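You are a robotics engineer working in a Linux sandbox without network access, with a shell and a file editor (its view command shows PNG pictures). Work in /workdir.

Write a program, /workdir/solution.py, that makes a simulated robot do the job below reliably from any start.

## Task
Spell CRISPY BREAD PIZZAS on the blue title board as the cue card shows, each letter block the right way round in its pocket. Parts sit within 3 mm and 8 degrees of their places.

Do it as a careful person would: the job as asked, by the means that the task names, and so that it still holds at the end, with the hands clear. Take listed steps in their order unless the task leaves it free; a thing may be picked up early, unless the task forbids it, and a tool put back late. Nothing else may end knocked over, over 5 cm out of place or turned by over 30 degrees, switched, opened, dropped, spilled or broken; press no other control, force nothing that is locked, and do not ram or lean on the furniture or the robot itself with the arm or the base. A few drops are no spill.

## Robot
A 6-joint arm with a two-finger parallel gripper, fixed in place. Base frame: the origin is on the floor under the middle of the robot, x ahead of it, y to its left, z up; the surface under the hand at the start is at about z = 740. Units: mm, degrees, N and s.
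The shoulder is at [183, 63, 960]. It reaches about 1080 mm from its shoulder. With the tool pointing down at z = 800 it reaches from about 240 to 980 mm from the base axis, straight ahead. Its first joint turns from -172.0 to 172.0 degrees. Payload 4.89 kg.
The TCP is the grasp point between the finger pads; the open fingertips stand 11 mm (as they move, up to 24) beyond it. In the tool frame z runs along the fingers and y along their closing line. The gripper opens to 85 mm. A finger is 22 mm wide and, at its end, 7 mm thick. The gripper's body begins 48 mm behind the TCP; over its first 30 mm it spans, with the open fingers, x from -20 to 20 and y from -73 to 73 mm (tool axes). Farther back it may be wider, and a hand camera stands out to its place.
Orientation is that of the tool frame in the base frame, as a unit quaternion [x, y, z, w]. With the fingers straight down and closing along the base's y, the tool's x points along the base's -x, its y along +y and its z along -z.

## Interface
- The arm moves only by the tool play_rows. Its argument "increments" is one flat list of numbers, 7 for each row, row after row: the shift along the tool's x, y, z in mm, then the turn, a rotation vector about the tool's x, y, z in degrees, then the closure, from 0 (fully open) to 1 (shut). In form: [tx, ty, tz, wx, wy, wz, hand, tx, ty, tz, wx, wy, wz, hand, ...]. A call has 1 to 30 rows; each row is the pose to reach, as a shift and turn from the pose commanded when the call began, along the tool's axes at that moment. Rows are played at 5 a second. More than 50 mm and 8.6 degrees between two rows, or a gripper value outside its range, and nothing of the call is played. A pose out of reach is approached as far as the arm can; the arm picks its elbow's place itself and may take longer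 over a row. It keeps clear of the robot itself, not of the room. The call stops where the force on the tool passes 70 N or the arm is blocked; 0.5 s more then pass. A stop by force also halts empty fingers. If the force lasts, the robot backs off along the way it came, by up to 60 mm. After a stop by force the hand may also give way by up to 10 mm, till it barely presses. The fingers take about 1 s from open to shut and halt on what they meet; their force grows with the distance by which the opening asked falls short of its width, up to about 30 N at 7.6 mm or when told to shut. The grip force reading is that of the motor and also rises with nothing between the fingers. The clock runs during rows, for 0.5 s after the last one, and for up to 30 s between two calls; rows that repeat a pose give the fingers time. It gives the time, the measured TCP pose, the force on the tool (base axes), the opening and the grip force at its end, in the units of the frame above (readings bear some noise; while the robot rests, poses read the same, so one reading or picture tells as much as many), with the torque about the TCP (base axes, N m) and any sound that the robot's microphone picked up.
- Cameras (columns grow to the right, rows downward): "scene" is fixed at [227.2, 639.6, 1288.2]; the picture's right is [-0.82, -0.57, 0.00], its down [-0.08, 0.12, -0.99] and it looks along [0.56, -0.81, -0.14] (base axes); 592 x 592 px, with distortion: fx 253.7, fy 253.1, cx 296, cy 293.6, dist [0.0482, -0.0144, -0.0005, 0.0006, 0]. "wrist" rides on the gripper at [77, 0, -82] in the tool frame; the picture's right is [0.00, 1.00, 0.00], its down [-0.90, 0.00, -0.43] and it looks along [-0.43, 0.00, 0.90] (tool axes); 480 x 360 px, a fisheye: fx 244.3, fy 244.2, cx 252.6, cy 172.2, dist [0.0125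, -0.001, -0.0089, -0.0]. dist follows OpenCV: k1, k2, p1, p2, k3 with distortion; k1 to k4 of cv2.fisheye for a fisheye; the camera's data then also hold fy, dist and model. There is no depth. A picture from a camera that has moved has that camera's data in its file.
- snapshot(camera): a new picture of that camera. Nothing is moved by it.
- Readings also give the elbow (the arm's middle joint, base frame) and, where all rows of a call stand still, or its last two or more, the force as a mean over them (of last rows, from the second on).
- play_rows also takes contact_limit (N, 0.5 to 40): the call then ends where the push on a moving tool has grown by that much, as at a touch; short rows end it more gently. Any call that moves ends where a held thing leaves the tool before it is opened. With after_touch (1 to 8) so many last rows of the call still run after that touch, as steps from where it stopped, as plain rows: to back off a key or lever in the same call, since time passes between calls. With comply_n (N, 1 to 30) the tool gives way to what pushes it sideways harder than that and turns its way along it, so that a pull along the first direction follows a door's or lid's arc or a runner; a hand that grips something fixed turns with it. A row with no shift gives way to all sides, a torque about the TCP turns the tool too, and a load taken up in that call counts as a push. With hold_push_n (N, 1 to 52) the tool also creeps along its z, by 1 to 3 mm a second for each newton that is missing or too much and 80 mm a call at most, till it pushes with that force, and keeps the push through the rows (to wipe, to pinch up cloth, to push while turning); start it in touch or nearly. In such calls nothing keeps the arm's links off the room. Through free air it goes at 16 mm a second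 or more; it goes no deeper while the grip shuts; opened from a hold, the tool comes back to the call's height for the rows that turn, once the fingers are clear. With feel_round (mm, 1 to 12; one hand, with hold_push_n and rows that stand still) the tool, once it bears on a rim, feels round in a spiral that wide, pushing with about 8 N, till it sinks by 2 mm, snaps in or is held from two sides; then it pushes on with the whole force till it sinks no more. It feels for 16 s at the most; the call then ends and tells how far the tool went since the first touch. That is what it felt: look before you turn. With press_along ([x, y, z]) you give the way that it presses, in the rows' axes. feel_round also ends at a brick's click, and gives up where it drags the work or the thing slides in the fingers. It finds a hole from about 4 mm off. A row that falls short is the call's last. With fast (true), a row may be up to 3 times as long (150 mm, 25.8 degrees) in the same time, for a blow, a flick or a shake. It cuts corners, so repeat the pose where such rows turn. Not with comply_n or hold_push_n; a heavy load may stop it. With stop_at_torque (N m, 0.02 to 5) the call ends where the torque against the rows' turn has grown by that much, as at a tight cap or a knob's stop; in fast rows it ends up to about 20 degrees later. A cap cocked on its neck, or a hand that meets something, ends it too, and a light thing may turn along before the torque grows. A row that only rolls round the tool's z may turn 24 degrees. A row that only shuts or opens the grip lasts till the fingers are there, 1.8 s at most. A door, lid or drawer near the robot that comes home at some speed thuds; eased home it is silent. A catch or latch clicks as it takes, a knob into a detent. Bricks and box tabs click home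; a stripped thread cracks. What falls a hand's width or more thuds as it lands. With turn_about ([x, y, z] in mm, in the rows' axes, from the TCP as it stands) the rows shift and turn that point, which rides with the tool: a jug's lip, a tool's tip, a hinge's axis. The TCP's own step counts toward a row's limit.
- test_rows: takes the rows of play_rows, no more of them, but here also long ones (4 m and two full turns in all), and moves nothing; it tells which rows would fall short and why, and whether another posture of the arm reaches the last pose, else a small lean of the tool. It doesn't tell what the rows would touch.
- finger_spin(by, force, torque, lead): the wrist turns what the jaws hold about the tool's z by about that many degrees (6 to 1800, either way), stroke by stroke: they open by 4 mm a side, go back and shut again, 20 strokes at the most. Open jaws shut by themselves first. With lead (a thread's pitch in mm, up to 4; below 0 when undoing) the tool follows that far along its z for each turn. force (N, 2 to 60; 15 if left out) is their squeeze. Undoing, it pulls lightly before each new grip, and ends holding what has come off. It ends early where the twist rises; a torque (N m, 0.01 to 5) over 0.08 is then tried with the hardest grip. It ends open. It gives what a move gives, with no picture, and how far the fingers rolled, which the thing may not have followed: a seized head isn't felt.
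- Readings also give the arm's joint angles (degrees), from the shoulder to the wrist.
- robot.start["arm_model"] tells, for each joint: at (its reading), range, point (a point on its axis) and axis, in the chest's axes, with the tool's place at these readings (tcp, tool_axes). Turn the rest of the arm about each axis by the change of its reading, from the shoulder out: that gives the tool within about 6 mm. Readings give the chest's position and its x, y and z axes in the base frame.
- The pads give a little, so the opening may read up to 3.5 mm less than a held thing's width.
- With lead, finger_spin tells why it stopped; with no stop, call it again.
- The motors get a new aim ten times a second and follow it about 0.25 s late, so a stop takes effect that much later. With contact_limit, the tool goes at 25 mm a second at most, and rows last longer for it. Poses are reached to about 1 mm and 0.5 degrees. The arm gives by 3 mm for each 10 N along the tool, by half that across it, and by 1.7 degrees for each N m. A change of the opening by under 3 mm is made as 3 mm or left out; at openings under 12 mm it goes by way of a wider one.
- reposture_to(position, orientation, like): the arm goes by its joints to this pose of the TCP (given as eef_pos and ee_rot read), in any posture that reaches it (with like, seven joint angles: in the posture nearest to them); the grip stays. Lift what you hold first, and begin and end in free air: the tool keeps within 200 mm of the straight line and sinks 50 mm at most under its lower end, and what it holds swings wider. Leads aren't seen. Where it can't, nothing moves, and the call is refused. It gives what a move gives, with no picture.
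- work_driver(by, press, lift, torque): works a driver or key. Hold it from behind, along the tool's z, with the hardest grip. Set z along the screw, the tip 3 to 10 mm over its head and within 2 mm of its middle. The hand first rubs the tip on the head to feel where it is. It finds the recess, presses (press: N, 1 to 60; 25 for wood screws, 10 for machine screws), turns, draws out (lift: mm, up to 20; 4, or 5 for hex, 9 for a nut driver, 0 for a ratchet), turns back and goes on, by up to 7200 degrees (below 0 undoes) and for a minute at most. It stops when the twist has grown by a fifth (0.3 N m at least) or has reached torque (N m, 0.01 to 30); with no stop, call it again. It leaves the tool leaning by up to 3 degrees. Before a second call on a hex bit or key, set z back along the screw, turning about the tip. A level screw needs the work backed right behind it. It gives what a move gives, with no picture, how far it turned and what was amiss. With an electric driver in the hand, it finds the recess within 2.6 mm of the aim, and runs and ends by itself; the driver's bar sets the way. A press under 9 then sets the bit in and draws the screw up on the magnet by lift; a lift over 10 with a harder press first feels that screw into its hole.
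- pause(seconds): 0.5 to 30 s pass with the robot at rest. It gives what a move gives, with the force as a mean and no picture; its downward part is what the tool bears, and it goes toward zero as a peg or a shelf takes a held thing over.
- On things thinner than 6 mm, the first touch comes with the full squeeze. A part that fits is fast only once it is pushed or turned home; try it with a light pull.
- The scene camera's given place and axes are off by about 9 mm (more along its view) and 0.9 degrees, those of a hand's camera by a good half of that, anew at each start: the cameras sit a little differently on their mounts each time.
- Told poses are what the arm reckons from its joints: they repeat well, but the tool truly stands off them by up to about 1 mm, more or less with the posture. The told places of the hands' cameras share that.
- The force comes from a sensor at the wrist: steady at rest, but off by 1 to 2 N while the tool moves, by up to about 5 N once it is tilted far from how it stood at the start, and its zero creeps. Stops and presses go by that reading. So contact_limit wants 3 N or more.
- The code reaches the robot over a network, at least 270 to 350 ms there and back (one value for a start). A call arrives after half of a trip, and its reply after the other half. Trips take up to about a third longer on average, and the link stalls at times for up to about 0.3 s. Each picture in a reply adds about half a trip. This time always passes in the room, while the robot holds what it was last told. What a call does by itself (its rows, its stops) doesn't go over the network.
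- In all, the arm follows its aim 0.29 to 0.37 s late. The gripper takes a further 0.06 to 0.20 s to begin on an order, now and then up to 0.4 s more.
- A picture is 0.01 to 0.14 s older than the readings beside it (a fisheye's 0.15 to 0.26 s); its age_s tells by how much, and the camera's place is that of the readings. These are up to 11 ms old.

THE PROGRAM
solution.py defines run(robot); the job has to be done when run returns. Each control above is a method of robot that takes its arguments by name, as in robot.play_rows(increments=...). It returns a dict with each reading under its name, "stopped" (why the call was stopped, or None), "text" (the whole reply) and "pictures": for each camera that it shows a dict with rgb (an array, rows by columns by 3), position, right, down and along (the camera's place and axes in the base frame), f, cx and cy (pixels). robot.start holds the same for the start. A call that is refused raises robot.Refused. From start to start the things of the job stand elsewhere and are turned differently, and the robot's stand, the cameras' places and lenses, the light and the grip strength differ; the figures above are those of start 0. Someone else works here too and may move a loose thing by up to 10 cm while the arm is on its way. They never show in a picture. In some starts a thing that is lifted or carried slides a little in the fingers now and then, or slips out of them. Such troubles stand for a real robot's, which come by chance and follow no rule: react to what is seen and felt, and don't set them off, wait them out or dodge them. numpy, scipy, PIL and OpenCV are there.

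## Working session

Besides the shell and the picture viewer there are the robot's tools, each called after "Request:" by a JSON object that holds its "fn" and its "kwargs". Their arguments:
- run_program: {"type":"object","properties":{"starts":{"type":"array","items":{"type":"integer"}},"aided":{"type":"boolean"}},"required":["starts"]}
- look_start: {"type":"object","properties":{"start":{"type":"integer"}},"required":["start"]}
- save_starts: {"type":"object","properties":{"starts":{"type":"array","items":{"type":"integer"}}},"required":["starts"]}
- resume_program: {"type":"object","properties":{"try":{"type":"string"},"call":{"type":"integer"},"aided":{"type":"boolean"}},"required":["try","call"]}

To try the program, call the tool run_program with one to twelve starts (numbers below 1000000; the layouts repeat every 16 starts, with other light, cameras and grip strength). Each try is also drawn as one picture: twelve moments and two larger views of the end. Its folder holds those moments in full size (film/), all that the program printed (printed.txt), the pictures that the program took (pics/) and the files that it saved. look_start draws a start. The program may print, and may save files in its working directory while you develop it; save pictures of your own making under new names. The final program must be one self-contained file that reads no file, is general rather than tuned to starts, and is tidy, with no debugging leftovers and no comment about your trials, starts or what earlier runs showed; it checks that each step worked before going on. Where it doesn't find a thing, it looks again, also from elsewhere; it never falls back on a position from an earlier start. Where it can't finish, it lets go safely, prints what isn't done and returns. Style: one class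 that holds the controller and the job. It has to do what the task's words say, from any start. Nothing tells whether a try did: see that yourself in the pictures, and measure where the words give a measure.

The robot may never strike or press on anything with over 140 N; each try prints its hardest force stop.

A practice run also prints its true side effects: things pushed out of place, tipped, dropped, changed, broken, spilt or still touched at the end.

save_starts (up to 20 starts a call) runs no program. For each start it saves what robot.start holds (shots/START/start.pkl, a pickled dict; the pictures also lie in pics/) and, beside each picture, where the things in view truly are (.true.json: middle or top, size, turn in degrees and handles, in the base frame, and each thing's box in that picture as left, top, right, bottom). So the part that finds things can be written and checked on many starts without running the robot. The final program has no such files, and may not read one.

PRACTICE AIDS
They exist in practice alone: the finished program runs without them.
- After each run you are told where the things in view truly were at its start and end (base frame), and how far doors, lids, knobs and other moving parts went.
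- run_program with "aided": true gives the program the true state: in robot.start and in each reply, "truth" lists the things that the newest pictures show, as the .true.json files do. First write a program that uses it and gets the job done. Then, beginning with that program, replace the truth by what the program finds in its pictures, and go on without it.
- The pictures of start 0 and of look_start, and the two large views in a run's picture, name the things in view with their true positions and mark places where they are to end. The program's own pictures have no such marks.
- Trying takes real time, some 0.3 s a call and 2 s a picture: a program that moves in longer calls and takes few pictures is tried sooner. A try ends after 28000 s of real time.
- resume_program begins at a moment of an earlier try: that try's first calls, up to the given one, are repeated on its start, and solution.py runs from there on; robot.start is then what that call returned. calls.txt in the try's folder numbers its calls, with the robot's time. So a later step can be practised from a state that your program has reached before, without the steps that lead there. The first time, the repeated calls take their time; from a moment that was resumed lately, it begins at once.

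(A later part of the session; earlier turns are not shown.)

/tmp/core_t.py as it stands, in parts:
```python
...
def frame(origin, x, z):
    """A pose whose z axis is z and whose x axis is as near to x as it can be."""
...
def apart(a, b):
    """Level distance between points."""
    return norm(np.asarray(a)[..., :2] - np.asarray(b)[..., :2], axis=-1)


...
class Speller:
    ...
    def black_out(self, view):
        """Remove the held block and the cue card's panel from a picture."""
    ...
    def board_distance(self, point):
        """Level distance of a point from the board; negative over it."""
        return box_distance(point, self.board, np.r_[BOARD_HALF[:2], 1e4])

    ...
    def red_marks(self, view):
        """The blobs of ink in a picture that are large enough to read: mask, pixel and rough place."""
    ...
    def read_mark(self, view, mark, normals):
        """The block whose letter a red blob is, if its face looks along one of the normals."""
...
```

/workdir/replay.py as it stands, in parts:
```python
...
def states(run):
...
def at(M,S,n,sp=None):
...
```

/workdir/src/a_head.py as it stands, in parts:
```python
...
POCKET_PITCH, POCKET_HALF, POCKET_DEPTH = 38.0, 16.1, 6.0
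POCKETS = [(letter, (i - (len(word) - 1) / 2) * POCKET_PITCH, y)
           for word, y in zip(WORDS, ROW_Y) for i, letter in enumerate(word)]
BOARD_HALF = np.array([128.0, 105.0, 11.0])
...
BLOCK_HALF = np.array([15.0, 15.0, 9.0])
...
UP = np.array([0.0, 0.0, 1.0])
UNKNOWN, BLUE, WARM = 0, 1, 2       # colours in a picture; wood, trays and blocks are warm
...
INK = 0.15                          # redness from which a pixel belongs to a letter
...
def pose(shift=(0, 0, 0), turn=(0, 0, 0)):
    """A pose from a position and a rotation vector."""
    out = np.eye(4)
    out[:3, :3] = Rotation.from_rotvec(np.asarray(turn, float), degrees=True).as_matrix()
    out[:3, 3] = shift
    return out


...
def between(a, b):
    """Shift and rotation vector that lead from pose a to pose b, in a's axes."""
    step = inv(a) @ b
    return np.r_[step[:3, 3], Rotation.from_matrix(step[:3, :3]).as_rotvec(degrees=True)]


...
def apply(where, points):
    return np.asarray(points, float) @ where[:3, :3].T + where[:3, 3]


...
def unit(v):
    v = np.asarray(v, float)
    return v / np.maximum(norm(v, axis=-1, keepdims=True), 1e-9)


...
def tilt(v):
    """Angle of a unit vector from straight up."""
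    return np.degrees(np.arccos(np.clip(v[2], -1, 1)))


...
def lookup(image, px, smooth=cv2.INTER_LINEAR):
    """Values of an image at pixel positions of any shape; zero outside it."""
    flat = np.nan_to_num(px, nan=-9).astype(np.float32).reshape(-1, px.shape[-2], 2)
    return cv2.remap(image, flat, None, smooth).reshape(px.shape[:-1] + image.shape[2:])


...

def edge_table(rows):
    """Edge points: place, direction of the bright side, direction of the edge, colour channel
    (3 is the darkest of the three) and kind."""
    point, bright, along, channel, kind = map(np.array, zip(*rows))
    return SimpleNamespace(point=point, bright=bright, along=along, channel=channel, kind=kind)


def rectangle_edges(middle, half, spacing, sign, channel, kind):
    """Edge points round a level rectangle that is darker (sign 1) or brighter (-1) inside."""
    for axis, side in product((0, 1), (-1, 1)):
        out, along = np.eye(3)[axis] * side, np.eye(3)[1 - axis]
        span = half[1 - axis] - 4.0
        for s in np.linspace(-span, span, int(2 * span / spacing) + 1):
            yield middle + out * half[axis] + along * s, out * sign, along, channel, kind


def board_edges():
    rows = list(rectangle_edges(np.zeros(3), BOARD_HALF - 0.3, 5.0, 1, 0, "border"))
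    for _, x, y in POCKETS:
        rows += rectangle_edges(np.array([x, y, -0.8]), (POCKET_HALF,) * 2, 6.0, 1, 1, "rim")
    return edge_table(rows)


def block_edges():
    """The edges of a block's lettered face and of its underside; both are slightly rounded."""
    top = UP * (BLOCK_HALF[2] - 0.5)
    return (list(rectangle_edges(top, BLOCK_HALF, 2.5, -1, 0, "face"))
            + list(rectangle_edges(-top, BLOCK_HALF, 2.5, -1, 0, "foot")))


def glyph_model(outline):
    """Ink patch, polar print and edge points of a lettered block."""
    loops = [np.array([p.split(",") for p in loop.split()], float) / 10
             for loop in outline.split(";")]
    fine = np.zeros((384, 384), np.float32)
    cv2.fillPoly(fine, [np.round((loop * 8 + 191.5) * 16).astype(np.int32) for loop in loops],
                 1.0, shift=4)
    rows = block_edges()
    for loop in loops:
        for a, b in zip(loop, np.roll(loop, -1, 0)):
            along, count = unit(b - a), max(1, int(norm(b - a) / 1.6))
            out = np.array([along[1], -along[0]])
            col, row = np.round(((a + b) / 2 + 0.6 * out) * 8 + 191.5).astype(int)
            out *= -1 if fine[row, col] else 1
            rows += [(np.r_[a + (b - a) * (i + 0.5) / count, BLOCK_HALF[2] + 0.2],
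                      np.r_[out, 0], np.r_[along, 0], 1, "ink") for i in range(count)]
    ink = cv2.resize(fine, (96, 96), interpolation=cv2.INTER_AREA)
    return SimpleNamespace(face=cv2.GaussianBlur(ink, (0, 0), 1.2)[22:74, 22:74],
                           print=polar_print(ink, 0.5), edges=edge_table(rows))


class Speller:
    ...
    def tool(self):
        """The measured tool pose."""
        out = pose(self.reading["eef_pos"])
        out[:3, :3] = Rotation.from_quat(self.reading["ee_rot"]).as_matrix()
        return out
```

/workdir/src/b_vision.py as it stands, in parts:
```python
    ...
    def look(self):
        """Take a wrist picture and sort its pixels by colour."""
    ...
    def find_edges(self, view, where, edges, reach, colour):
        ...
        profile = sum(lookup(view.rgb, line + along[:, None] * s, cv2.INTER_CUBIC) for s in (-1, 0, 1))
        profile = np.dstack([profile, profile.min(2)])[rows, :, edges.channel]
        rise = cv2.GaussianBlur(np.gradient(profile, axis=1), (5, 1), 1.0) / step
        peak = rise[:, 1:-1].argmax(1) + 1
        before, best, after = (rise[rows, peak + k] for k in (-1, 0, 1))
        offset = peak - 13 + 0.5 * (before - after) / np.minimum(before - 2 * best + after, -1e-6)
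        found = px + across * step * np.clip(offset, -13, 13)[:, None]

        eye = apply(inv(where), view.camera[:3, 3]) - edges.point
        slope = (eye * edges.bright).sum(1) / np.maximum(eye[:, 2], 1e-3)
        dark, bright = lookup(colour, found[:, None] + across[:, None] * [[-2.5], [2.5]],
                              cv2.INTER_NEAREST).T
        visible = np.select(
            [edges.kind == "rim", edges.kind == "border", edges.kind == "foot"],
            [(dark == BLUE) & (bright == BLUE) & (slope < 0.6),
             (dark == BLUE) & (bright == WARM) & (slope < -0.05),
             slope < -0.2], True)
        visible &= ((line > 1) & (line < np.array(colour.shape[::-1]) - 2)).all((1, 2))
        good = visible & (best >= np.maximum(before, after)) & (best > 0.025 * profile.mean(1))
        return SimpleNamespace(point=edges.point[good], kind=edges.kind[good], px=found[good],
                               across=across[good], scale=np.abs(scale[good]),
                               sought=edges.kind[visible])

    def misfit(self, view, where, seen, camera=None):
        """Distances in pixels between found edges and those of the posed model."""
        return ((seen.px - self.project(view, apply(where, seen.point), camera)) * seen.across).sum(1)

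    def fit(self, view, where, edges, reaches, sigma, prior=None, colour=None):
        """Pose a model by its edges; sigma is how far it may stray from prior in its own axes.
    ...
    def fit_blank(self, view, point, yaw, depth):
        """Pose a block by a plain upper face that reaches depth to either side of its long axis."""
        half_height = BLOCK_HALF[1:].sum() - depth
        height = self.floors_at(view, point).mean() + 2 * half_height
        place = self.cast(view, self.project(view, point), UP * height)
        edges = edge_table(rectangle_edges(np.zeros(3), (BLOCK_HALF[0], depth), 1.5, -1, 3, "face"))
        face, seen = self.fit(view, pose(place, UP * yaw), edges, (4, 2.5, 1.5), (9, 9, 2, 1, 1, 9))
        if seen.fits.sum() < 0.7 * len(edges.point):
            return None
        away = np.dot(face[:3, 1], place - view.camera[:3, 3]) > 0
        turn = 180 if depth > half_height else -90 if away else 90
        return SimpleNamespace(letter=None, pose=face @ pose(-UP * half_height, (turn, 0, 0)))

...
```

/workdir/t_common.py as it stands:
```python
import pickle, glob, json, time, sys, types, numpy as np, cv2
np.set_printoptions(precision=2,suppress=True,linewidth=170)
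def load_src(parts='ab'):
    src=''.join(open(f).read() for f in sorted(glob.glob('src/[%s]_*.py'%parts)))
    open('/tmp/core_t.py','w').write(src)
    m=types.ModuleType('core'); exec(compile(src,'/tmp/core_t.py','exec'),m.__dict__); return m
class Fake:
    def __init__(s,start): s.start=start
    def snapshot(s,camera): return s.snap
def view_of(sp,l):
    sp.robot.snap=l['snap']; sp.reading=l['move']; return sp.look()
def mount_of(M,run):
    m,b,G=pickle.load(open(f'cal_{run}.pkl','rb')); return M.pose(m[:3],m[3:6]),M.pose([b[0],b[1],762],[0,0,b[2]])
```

View /workdir/m.png

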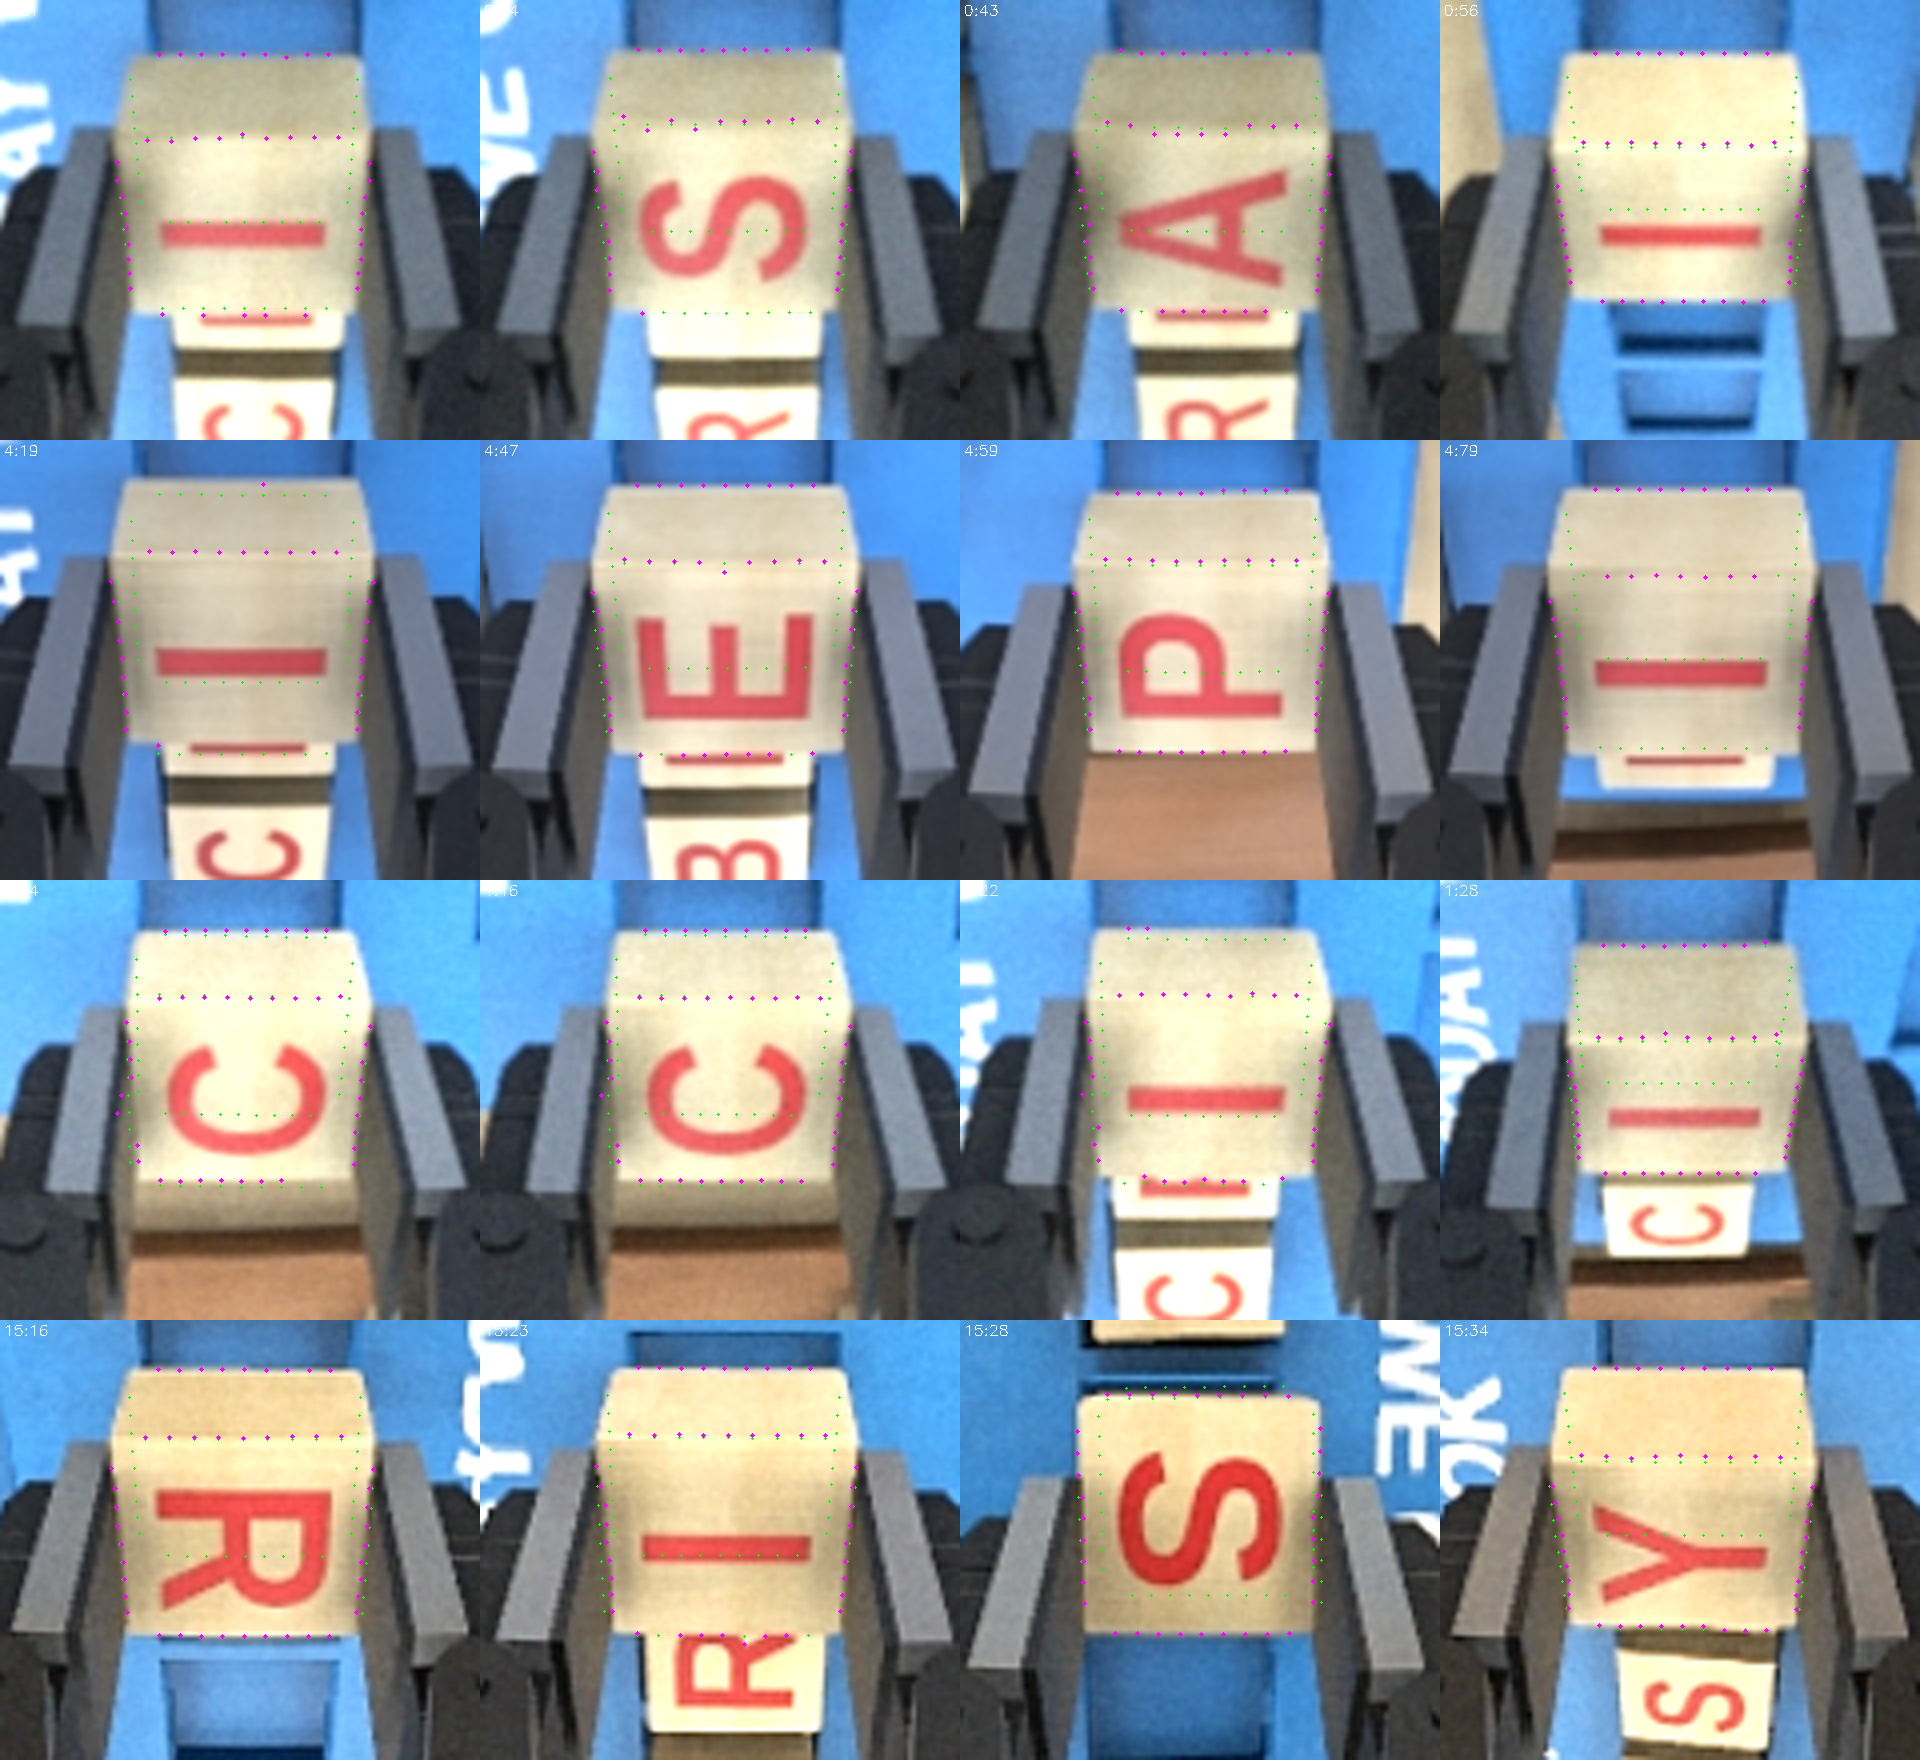

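```bash
cd /workdir && cp -r src src_v1 && python3 - <<'E'
s=open('src/a_head.py').read()
a=s.index('def edge_table'); b=s.index('def glyph_model')
s=s[:a]+'''def edge_table(rows):
    """Edge points: place, direction of the bright side, direction of the edge, normal of the face
    that the edge bounds, colour channel (3 is the darkest of the three) and kind."""
    point, bright, along, normal, channel, kind = map(np.array, zip(*rows))
    return SimpleNamespace(point=point, bright=bright, along=along, normal=normal, channel=channel, kind=kind)


def rectangle_edges(where, half, spacing, sign, channel, kind):
    """Edge points round a rectangle that is darker (sign 1) or brighter (-1) inside."""
    for axis, side in product((0, 1), (-1, 1)):
        out, along = where[:3, axis] * side, where[:3, 1 - axis]
        span = half[1 - axis] - 3.0
        for s in np.linspace(-span, span, int(2 * span / spacing) + 1):
            yield where[:3, 3] + out * half[axis] + along * s, out * sign, along, where[:3, 2], channel, kind


def board_edges():
    rows = list(rectangle_edges(pose(), BOARD_HALF - 0.3, 5.0, 1, 0, "border"))
    for _, x, y in POCKETS:
        rows += rectangle_edges(pose([x, y, -0.8]), (POCKET_HALF,) * 2, 6.0, 1, 1, "rim")
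    return edge_table(rows)


def block_edges():
    """The edges of a block's lettered face and of its sides, which are slightly rounded."""
    rows = list(rectangle_edges(pose(UP * (BLOCK_HALF[2] - 0.5)), BLOCK_HALF, 2.5, -1, 3, "face"))
    for yaw in range(0, 360, 90):
        side = pose(turn=UP * yaw) @ pose([0, 0.5 - BLOCK_HALF[1], 0], (90, 0, 0))
        rows += rectangle_edges(side, BLOCK_HALF[::2], 2.5, -1, 3, "side")
    return rows


'''+s[b:]
s=s.replace('np.r_[out, 0], np.r_[along, 0], 1, "ink")','np.r_[out, 0], np.r_[along, 0], UP, 1, "ink")')
open('src/a_head.py','w').write(s)
s=open('src/b_vision.py').read()
a=s.index('        eye = apply(inv(where), view.camera[:3, 3]) - edges.point'); b=s.index('        return SimpleNamespace(point=edges.point[good]')
s=s[:a]+'''        eye = unit(apply(inv(where), view.camera[:3, 3]) - edges.point)
        facing, inward = (eye * edges.normal).sum(1), (eye * edges.bright).sum(1)
        sides = found[:, None] + across[:, None] * [[-2.2], [2.2]]
        dark, bright = lookup(colour, sides, cv2.INTER_NEAREST).T
        shade, light = lookup(view.rgb, sides).min(2).T
        stark = (shade < 0.8 * light) & (lookup(view.redness, sides).max(1) < INK)
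        visible = np.select(
            [edges.kind == kind for kind in ("rim", "border", "face", "side")],
            [(dark == BLUE) & (bright == BLUE) & (inward < 0.6 * facing),
             (dark == BLUE) & (bright == WARM) & (inward < -0.05 * facing),
             stark, stark & (facing > 0.2) & (inward > 0.02)], True)
        visible &= ((line > 1) & (line < np.array(colour.shape[::-1]) - 2)).all((1, 2))
        good = visible & (best >= np.maximum(before, after)) & (best > 0.025 * profile.mean(1))
'''+s[b:]
s=s.replace('rectangle_edges(np.zeros(3), (BLOCK_HALF[0], depth)','rectangle_edges(pose(), (BLOCK_HALF[0], depth)')
open('src/b_vision.py','w').write(s)
E
cat > t7.py <<'E'
from t_common import *
import replay
M=load_src('abcd'); sp=None
runs=sys.argv[1:] or ['007_start0','007_start4','007_start1','007_start15']
for run in runs:
    S=replay.states(run); R=[]; F=[]
    for n in S:
        st=S[n]['state']
        if not st['held'] or S[n-1]['state']['held']: continue
        sp=replay.at(M,S,n,sp); v=sp.look(); P=v.tool@sp.held.pose; L=sp.held.letter; E=sp.glyphs[L].edges
        if M.tilt(-sp.held.pose[:3,2])>3: continue
        W,seen=sp.fit(v,P,E,(3,2,1.5),(3,3,.02,.02,.02,3))
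        g=lambda W:M.between(M.pose(sp.held.pose[:3,3],[0,180,0])@M.pose(turn=[0,0,180*(sp.held.pose[1,1]<0)]),np.linalg.inv(v.tool)@W)*np.array([1,1,1,1,1,1])*np.where(sp.held.pose[1,1]<0,[-1,-1,1,-1,-1,1],1)
        e=sp.misfit(v,W,seen)/seen.scale; q=M.apply(np.linalg.inv(v.tool)@W,seen.point)-(np.linalg.inv(v.tool)@W)[:3,3]
        med=lambda m:np.median(e[m]) if m.sum()>2 else np.nan
        k=seen.kind
        R.append([med(k=='ink'),med((k=='face')&(abs(q[:,1])>14)),med((k=='face')&(q[:,0]>14)),med((k=='face')&(q[:,0]<-14)),med((k=='side')&(q[:,2]>8)),med((k=='side')&(abs(q[:,1])>14))])
        W2=sp.fit(v,W,E,(2,1.5),(9,9,9,.02,.02,3))[0]; W3=sp.fit(v,W,E,(2,1.5),(9,9,9,.1,15,3))[0]
        F.append(np.r_[g(W)[[0,1,5]],g(W2)[2],g(W3)[[2,4]]])
        if abs(F[-1][3])>1.5 or abs(F[-1][0])>1.5 or abs(F[-1][5])>3: print('   ',n,L,F[-1])
    R=np.array(R);F=np.array(F); print(run,len(R),'bias mm ink,faceLR,crease,far,foot,vert',np.nanmedian(R,0),np.nanstd(R,0)); print('    x,y,yaw | z | z,pitch',np.median(F,0),F.std(0))
E
python3 t7.py 2>&1 | grep -v Warn
```

```text
  R=np.array(R);F=np.array(F); print(run,len(R),'bias mm ink,faceLR,crease,far,foot,vert',np.nanmedian(R,0),np.nanstd(R,0)); print('    x,y,yaw | z | z,pitch',np.median(F,0),F.std(0))
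  var = nanvar(a, axis=axis, dtype=dtype, out=out, ddof=ddof,
    18 R [ 2.03 -0.72 -0.68  1.02  0.78  1.42]
    21 I [ 0.7  -0.45 -0.18  0.62  0.04  4.67]
    31 Y [-0.4  -0.79 -0.11  1.08  0.26  3.6 ]
    66 I [ 0.01 -0.24 -0.53  1.   -0.02  5.61]
007_start0 17 bias mm ink,faceLR,crease,far,foot,vert [ 0.09  0.22  0.39 -0.14 -1.16 -0.26] [0.03 0.06 0.32 0.1  0.25 0.05]
    x,y,yaw | z | z,pitch [-0.03 -0.63 -0.18  1.02  0.9   1.04] [0.73 0.36 0.33 0.25 0.46 1.52]
    13 C [ 0.89 -0.05 -0.41  1.53  1.62  0.16]
    19 I [ 0.71  0.06 -0.37  1.02 -0.23  5.56]
    59 P [-3.15  0.12  0.12 -2.87 -2.83  0.54]
    65 I [-1.23  0.05 -0.17 -0.54 -1.99  5.87]
    92 Z [-0.14  0.31 -0.57  0.69  0.17  3.31]
007_start4 18 bias mm ink,faceLR,crease,far,foot,vert [ 0.14  0.28   nan -0.17 -0.92 -0.21] [0.06 0.15  nan 0.32 0.58 0.19]
    x,y,yaw | z | z,pitch [ 0.03  0.14 -0.36  0.88  0.85  0.59] [1.02 0.17 0.25 0.96 1.13 1.7 ]
    13 C [ 0.77 -0.02 -0.27  1.68  1.95  0.77]
    60 D [ 0.98 -0.01 -0.27  1.77  1.89  0.93]
    68 Z [-0.32  0.12 -0.02  1.54  1.53  0.72]
    78 I [ 0.53 -0.15 -0.06  1.69  1.93  1.92]
007_start1 17 bias mm ink,faceLR,crease,far,foot,vert [ 0.14  0.22   nan -0.09 -1.18 -0.26] [0.05 0.04  nan 0.13 0.39 0.07]
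    x,y,yaw | z | z,pitch [ 0.19  0.11 -0.24  1.25  1.21  1.09] [0.48 0.15 0.25 0.3  0.49 0.79]
    22 I [ 0.35 -0.35  0.05  1.25 -0.42  5.85]
    52 D [ 0.24 -0.59 -0.26  1.55  1.71  0.79]
    64 I [ 1.09 -0.27  0.08  1.54 -0.15  6.48]
007_start15 13 bias mm ink,faceLR,crease,far,foot,vert [ 0.16  0.23 -0.34 -0.09 -1.44 -0.26] [0.05 0.04 0.   0.12 0.31 0.05]
    x,y,yaw | z | z,pitch [ 0.07 -0.39 -0.26  1.06  1.01  1.32] [0.5  0.32 0.33 0.31 0.58 1.93]
```

```bash
cd /workdir && sed -i 's/pose(\[0, 0.5 - BLOCK_HALF\[1\], 0\], (90, 0, 0))/pose([0, -BLOCK_HALF[1], 0], (90, 0, 0))/; s/pose(UP \* (BLOCK_HALF\[2\] - 0.5))/pose(UP * (BLOCK_HALF[2] - 0.2))/' src/a_head.py && python3 t7.py 2>&1 | grep -v -e Warn -e nanvar -e np.array; python3 t3.py | tail -2
```

```text
    18 R [ 2.07 -0.73 -0.58  0.02 -0.02  0.57]
007_start0 17 bias mm ink,faceLR,crease,far,foot,vert [ 0.08  0.25  0.16  0.1  -0.21 -0.16] [0.04 0.05 0.27 0.13 0.21 0.05]
    x,y,yaw | z | z,pitch [-0.04 -0.63 -0.2   0.3   0.2   0.38] [0.73 0.36 0.32 0.25 0.35 0.91]
    59 P [-3.14  0.09  0.1  -3.77 -3.77  0.44]
007_start4 18 bias mm ink,faceLR,crease,far,foot,vert [ 0.14  0.33   nan  0.08 -0.13 -0.1 ] [0.06 0.15  nan 0.33 0.53 0.18]
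    x,y,yaw | z | z,pitch [ 0.04  0.15 -0.34  0.23  0.07  0.41] [0.99 0.17 0.25 1.03 1.08 0.88]
007_start1 17 bias mm ink,faceLR,crease,far,foot,vert [ 0.14  0.26   nan  0.02 -0.29 -0.14] [0.05 0.04  nan 0.13 0.3  0.06]
    x,y,yaw | z | z,pitch [ 0.17  0.07 -0.18  0.47  0.38  0.41] [0.47 0.15 0.26 0.4  0.39 0.68]
    22 I [ 0.32 -0.35 -0.09  0.64 -0.67  3.35]
    64 I [ 1.04 -0.29 -0.11  1.03 -0.37  3.8 ]
007_start15 13 bias mm ink,faceLR,crease,far,foot,vert [ 0.18  0.28 -0.53  0.13 -0.43 -0.11] [0.05 0.03 0.   0.12 0.26 0.06]
    x,y,yaw | z | z,pitch [ 0.06 -0.4  -0.28  0.43  0.11  0.41] [0.48 0.32 0.3  0.4  0.45 1.18]
0 60 [-0.78 -0.54 -0.    0.14  0.    0.97] [0.96 0.66 0.   0.45 0.   0.01] 0.9292630740106673
1 179 [-0.27 -0.23 -0.01  0.03  0.    0.98] [0.75 0.7  0.01 0.42 0.   0.01] 0.9167312126684372
```

```bash
cd /workdir && cat > lg.py <<'E'
import sys,re
full='-a' in sys.argv
for d in sys.argv[1:]:
    if d=='-a': continue
    print('=====',d); out=''
    for l in open(f'runs/{d}/log.txt'):
        l=l.rstrip()
        if 'plan_grip -> grip(side' in l and 'pitch 0 gap 44 z 23.0' in l: continue
        if 'look_closely ->' in l and 'None' not in l: continue
        if 'release ->' in l or '> deliver' in l or '> check_pocket' in l or 'check_pocket ->' in l: continue
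        l=re.sub(r' board P\(.*','',l); l=l.replace('observe -> view','obs').replace('board=True','B').replace('board=False','-').replace('held=True','H').replace('held=False','-').replace('loose=','').replace('descend ->','down')
        l=re.sub(r'seated=\[.*?\] ','',l); l=re.sub(r' err \[.*','',l); l=re.sub(r'> pick \(','> pick ',l)
        l=re.sub(r', grip\(.*','',l); l=re.sub(r' +',' ',l); l=l.replace(' call ','/').replace(' pic ','')
        out+=('\n' if l.strip().startswith(('> ','cpu')) else ' |')+l
    ok=[]
    for l in out.split('\n'):
        if not full and l.startswith(' > pick') and l.count('|')==5 and l.count('obs')==3 and 'down None |' in l: ok.append(l[8]+re.findall(r'down (\S+)',l)[-1]); continue
        if not full and l.startswith(' > calibrate') and l.count('|')==4 and 'False' not in l: l=' > cal'+l[l.rindex('| touch')+16:]
        if l: print(l)
    print(' plain:',' '.join(ok))
E
python3 lg.py 007_start1 007_start15
cat > t8.py <<'E'
from t_common import *
import replay
M=load_src('abcd'); sp=None
for run in sys.argv[1:] or ['007_start0','007_start4','007_start1','007_start15']:
    S=replay.states(run); R=[]
    for n in S:
        st=S[n]['state']
        if st['held'] or st['gap']!=44 or st['wood'] is None: continue
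        sp=replay.at(M,S,n,sp); v=sp.look(); sp.black_out(v)
        ms=[m for m in sp.red_marks(v) if M.apart(m.place,v.tool[:3,3])<40 and sp.board_distance(m.place)>10]
        for m in ms:
            b=sp.read_mark(v,m,[M.UP])
            if b is None: print(run,n,'unread'); continue
            W=sp.fit(v,M.frame(b.pose[:3,3],b.pose[:3,0],M.UP),sp.glyphs[b.letter].edges,(1.5,),(9,9,9,.05,.05,9))[0]
            R.append((b.pose[2,3]-sp.top+9,W[2,3]-sp.top+9,M.tilt(b.pose[:3,2]),b.match))
    R=np.array(R); print(run,len(R),R[:,0].round(1),R[:,1].round(1),R[:,2].max(),R[:,3].min())
E
python3 t8.py
```

```text
===== 007_start1
 > find_board () | fit_card -> True P([ 900. -127.8 823. ] y-100.9 t60.0)
 > cal True top 761.85 | adjust_mount -> True [-4.4 -0.5 -5.6 0.3 0.3 -0. ] P([ 659.1 -183. 761.9] y-86.2 t0.0)
 > search () | fit_card -> True P([ 898.2 -129.5 822.9] y-100.6 t60.0) | obs(B - )9/22 | obs(- - RBPCDIZKET)10/24 | obs(- - PZRASASOYI)11/26 | search -> True
 > pick C:P([632.8 85.5 752.9] y-164.6 t0.0) | obs(- - BRDCPIEK)12/28 | down None | obs(B H )13/33 held C [-1. -0. -0.2 -0.1 3.9 -0.1] | down 7.0 | obs(B H )14/37 held C [ 0.3 -0.1 1.3 -0.1 3.8 -1.2] | down 6.6 | obs(B H )15/41 held C [ 0.3 0.2 1.1 -0.1 3.8 -1. ] | down 8.6 | obs(B H )16/45 held C [ 0.4 0.1 1.3 -0.1 3.7 -1.2] | down 4.5 | obs(B - )17/49
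 > pick I:P([693.3 123.8 752.9] y-93.3 t0.0) | obs(- - DTBZEIP)21/63 | down None | obs(B H )22/68 held I [-2.5 -0.2 -0.9 -1.2 5.5 -0.1] | down 6.1 | obs(B H )23/72 held I [-4.3 -0.4 -1.9 -2. 10.3 0.8] | down 5.4 | obs(B - I)24/76 | obs(B - I)25/78 | obs(B - IID)26/81 | plan_grip -> grip(side 180 pitch 10 gap 44 z 23.0 room 6.8)
 > pick I:P([ 696.8 -165.4 768.2] y-85.9 t11.8) | obs(B - I)27/84 | plan_grip -> grip(side 180 pitch 15 gap 44 z 23.0 room 7.9) | down None | obs(B H )28/89 held I [ -0.2 0.3 -3. 0. -15. -0.2] | down 7.3 | obs(B H )29/93 held I [ -0.4 0. -3.5 0. -15. -0.3] | down 7.6 | obs(B H )30/97 held I [ -0.5 -0.3 -3.5 0. -15. -0.3] | down 8.1 | obs(B H )31/101 held I [ -0.2 -0.2 -3.1 0. -15. -0.2] | down 3.3 | obs(B - )32/105
 > pick S:P([ 640.7 -401. 752.9] y-169.2 t0.0) | obs(- - PZRASSY)33/107 | down None | obs(B H )34/112 held S [-1.2 -0.2 -1. 0.3 4. -0.4] | down 7.1 | obs(B H )35/116 held S [ 1.2 -0. 1. 1.3 0.4 -0.4] | down 4.5 | obs(B - )36/120
 > pick P:P([ 579.3 -494.6 752.9] y-97.6 t0.0) | obs(- - RIPSZ)37/122 | down None | obs(B H )38/127 held P [-0.2 0.1 1. 0. 0. -0.3] | down 6.7 | obs(B H )39/131 held P [ 0.3 -0. 0.8 0. -0. -0.1] | down 3.3 | obs(B - )40/135
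 > pick R:P([ 641. -522.6 752.9] y-175.2 t0.0) | obs(- - ZRASI)47/159 | down None | obs(B H )48/164 held R [ 1.2 0. -0.5 0. 0. -0.7] | down 6.8 | obs(B H )49/168 held R [ 1. -0.1 -0.5 0. 0.1 -0.7] | down 6.8 | obs(B H )50/172 held R [ 1.1 -0.1 -0.5 0. 0.1 -0.8] | down 8.2 | obs(B H )51/176 held R [ 1.2 -0. -0.4 0. 0.1 -0.7] | down 3.5 | obs(B - )52/180
 > pick I:P([ 765.9 -520.1 752.9] y-6.4 t0.0) | obs(- - OIS)65/227 | down None | STOP 232 stopped in row 7: the held thing left the tool; the commanded pose is now the measured one [642.6, -258.7, 817.5] [-0.1, -0.6, 0.4] 17.7 | ! deliver RuntimeError('a block slipped out of the fingers')
 > search () | obs(B - ZAI)66/235 | search -> True | plan_grip -> None | plan_grip -> None
 > pick Z:P([ 578.5 -431.3 752.9] y-169.1 t0.0) | obs(- - Z)67/237 | down None | obs(B H )68/242 held Z [ 2.1 0. 1.1 0. 0. -0.2] | down 3.7 | obs(B - )69/246 | plan_grip -> None | plan_grip -> None
 > pick I:P([ 653.1 -287.8 776.7] y-177.6 t29.1) | obs(B - AI)73/261 | plan_grip -> grip(side 180 pitch 15 gap 44 z 29.0 room 2.5) | down None | obs(B H )74/267 held I [11.6 0.6 4.2 5.7 0.9 -2.2]
 > set_down () | obs(- H )75/269 held I [ 8.4 0.3 0.8 4.1 7.4 -1.8] | obs(- H )76/271 held I [ 9. 0. 0.7 3.3 3.8 -1.2] | down 10.1 | plan_grip -> None
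 > pick I:P([ 487.7 -113.8 749. ] y-86.6 t0.2) | obs(- - I)77/276 | down None | obs(B H )78/281 held I [-0.4 0.3 1.1 0. 0. -0.4] | down 7.0 | obs(B H )79/285 held I [-2.4 -0.1 -1. -0.4 3.5 0. ] | down 6.2 | obs(B H )80/289 held I [-1. 0.1 1.2 -0.4 3.5 -0.7] | down 7.1 | obs(B H )81/293 held I [ 0.7 0.5 2.5 2.3 0.7 -1.7] | down 5.4 | obs(B - )82/297 | plan_grip -> None
 > inspect () | obs(B - )89/321 | obs(B - )90/323 | obs(B - )91/325 | obs(B - )92/327 | inspect -> True
 cpu 25 sim 625.8 calls 328 pics 92
 plain: R4.0 Y5.3 B3.6 E3.7 A4.3 D4.4 P3.6 Z3.5 A3.6 S3.7
===== 007_start15
 > find_board () | fit_card -> True P([1083.7 -184.5 823. ] y-83.7 t60.0)
 > cal True top 761.70 | adjust_mount -> True [ 1.2 4.3 2. -0.5 -0.1 -0.2] P([ 898.6 -176.5 761.7] y-86.3 t0.0)
 > search () | fit_card -> True P([1097.4 -182.1 822.7] y-83.6 t60.0) | obs(- - )9/22 | obs(- - PZRASSAOYI)10/24 | obs(- - BRDCPZITEK)11/26 | search -> True
 > search () | fit_card -> True P([1096.9 -182.4 822.7] y-83.9 t60.0) | obs(- - )19/51 | obs(- - BDPZITEK)20/53 | search -> True
 > pick I:P([914.2 127.2 752.7] y-100.0 t0.0) | obs(- - DTBZEIP)21/55 | down None | obs(B H )22/60 held I [-3.3 0.3 -2. 0.6 8.9 -0.4] | obs(B H )23/62 held I [ 1.3 0.7 1. 2.1 -0.2 -1.5] | obs(B H )24/64 held I [ 1.4 0.7 1.6 2.1 -0.2 -1.7] | down 4.7 | obs(B - )25/68
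 > pick S:P([ 784.4 -388.6 752.7] y-169.3 t0.0) | obs(- - PZSRASY)26/70 | look_closely -> None | plan_grip -> grip(side 0 pitch 25 gap 44 z 29.0 room 2.1)
 > pick S:P([ 761.2 -408.3 752.7] y-166.9 t0.0) | obs(- - ASASRZ)27/73 | plan_grip -> grip(side 0 pitch 25 gap 44 z 29.0 room 2.1) | down None | obs(B H )28/79 held S [ -1. 0.8 -4.1 2.4 -21.8 1.8] | down 4.5 | obs(B - )29/83
 > pick P:P([ 722.5 -481.9 752.7] y-97.9 t0.0) | obs(- - RIPSOZ)30/86 | down None | obs(B H )31/91 held P [ 1. 0.4 0.4 0. 0. -0.7] | down 2.9 | obs(B - )32/95 | plan_grip -> grip(side 180 pitch 10 gap 44 z 23.0 room 8.2)
 > pick Y:P([ 910.1 -388.9 752.7] y179.2 t0.0) | obs(- - ASOYI)33/97 | plan_grip -> grip(side 180 pitch 10 gap 44 z 23.0 room 8.2) | down None | obs(B H )34/102 held Y [ 1.4 0.3 1.5 -0. -10. 0.2] | down None | obs(B - )35/106
 > pick R:P([ 785.2 -508.4 752.7] y-176.1 t0.0) | obs(- - ZRASI)39/119 | down None | obs(B H D)40/124 held R [ 0.9 0.5 0.5 0. 0. -0.7] | down 3.0 | obs(B - D)41/128 | plan_grip -> grip(side 180 pitch 5 gap 44 z 23.0 room 9.1)
 > pick E:P([976.3 94.1 752.7] y169.2 t0.0) | obs(- - ZKET)42/130 | plan_grip -> grip(side 180 pitch 5 gap 44 z 23.0 room 9.1) | down None | obs(B H )43/135 held E [ 0.4 0.4 0.9 0. -5. -0.4] | down 6.8 | obs(B H )44/139 held E [ 0.6 0.3 0.8 0. -5. -0.3] | down 6.0 | obs(B H )45/143 held E [ 0.8 0.1 1.6 0. -5. -0.1] | down 7.2 | obs(B H )46/147 held E [ 0.9 0.3 1.5 0. -5. -0.2] | down 3.5 | obs(B - )47/151
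 > pick P:P([852.4 159.6 752.7] y-80.5 t0.0) | obs(- - KP)54/175 | down None | obs(B H )55/180 held P [ 1.2 0.5 1.1 0. 0. -0.4] | down 6.4 | obs(B H )56/184 held P [ 1.5 0.6 1.7 0. 0. -0.5] | down 3.8 | obs(B - )57/188 | plan_grip -> grip(side 180 pitch 20 gap 44 z 23.0 room 6.3)
 > pick I:P([ 908.7 -508.7 752.7] y-6.6 t0.0) | obs(- - IOS)58/191 | plan_grip -> grip(side 180 pitch 20 gap 44 z 23.0 room 6.3) | down None | obs(B H )59/198 held I [-4.9 0.2 1.4 -0.4 42.5 0.3] | obs(B H )60/200 held I [-2.8 -0. -0.9 -0.4 21.3 0.3] | obs(B H )61/202 held I [-4.5 -0. 1.3 -3.1 42.4 1. ]
 > set_down () | obs(- H )62/204 held I [-5.4 0.1 -0. -3.5 37.5 1.4] | down 11.1
 > pick A:P([ 783.4 -448.7 752.7] y167.7 t0.0) | obs(- - ASO)72/242 | down None | obs(B H )73/247 held A [ 1.4 0.6 1.3 0. 0. -0.7] | down 3.9 | obs(B - )74/251 | plan_grip -> grip(side 180 pitch 5 gap 44 z 23.0 room 9.1)
 > pick S:P([ 847.8 -481.5 752.7] y-77.4 t0.0) | obs(- - SO)75/253 | plan_grip -> grip(side 180 pitch 5 gap 44 z 23.0 room 9.1) | down None | obs(- H )76/258 held S [-1.5 -0.1 0.2 -1.3 8.9 0.6]
 > find_board () | obs(B H )78/262 held S [-0.3 0.2 1.4 -1.1 5. 0.7] | down None | obs(- - )79/266 | obs(B - )80/268
 > inspect () | obs(B - T)81/270 | obs(B - )82/272 | obs(B - )83/274 | obs(B - )84/276 | inspect -> True
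 cpu 18 sim 558.6 calls 277 pics 84
 plain: CNone RNone B4.3 ANone D4.4 INone ZNone Z5.4
007_start0 18 [ 1.   0.5 -1.5  1.4  0.6  1.3  1.   0.9  0.8  0.   0.8  0.2  1.  -4.1  0.6  0.3  1.  -0.4] [ 0.9  0.3 -1.4  1.6  0.5  1.1  0.7  0.8  0.8 -0.2  0.9  0.2  1.1 -4.6  0.4  0.4  1.  -0.3] 2.2852732389810977 0.9658920463286996
007_start4 18 [ 0.9  0.6 -0.1  0.7 -0.2  0.5  0.3  0.3  0.5 -0.2  0.7  0.3  1.  -4.6 -0.1  0.5  0.7  0.7] [ 1.   0.5  0.1  0.6 -0.3  0.7  0.4  0.2  0.1 -0.   0.7  0.3  0.4 -4.7 -0.3  0.4  0.7  0.7] 2.287666126943965 0.983094176835721
007_start1 18 [ 1.4  1.2 -0.3  1.   0.3  1.3  1.1  0.5  0.4  0.8 -1.  -0.4  2.   0.7  0.9 -5.1  0.7  0.5] [ 1.4  1.2 -0.3  0.8  0.3  1.   1.   0.4  0.4  0.8 -0.7  0.3  1.7  0.8  1.  -4.5  0.4  0.5] 1.8622116973347733 0.9758102454457536
007_start15 19 [ 1.   0.5  0.2  1.   0.8  0.6  0.9 -0.5  0.5  0.7 -0.7 -0.5 -0.1  0.3 -3.9  0.4 -0.6 -0.2 -0.9] [ 1.   0.8 -0.   0.4  0.8  0.3  0.9 -0.4  0.3  0.1 -0.6 -0.4  0.1  0.4 -4.4  0.4 -0.8 -0.3 -1. ] 2.2730462762443997 0.9705870714062286
```

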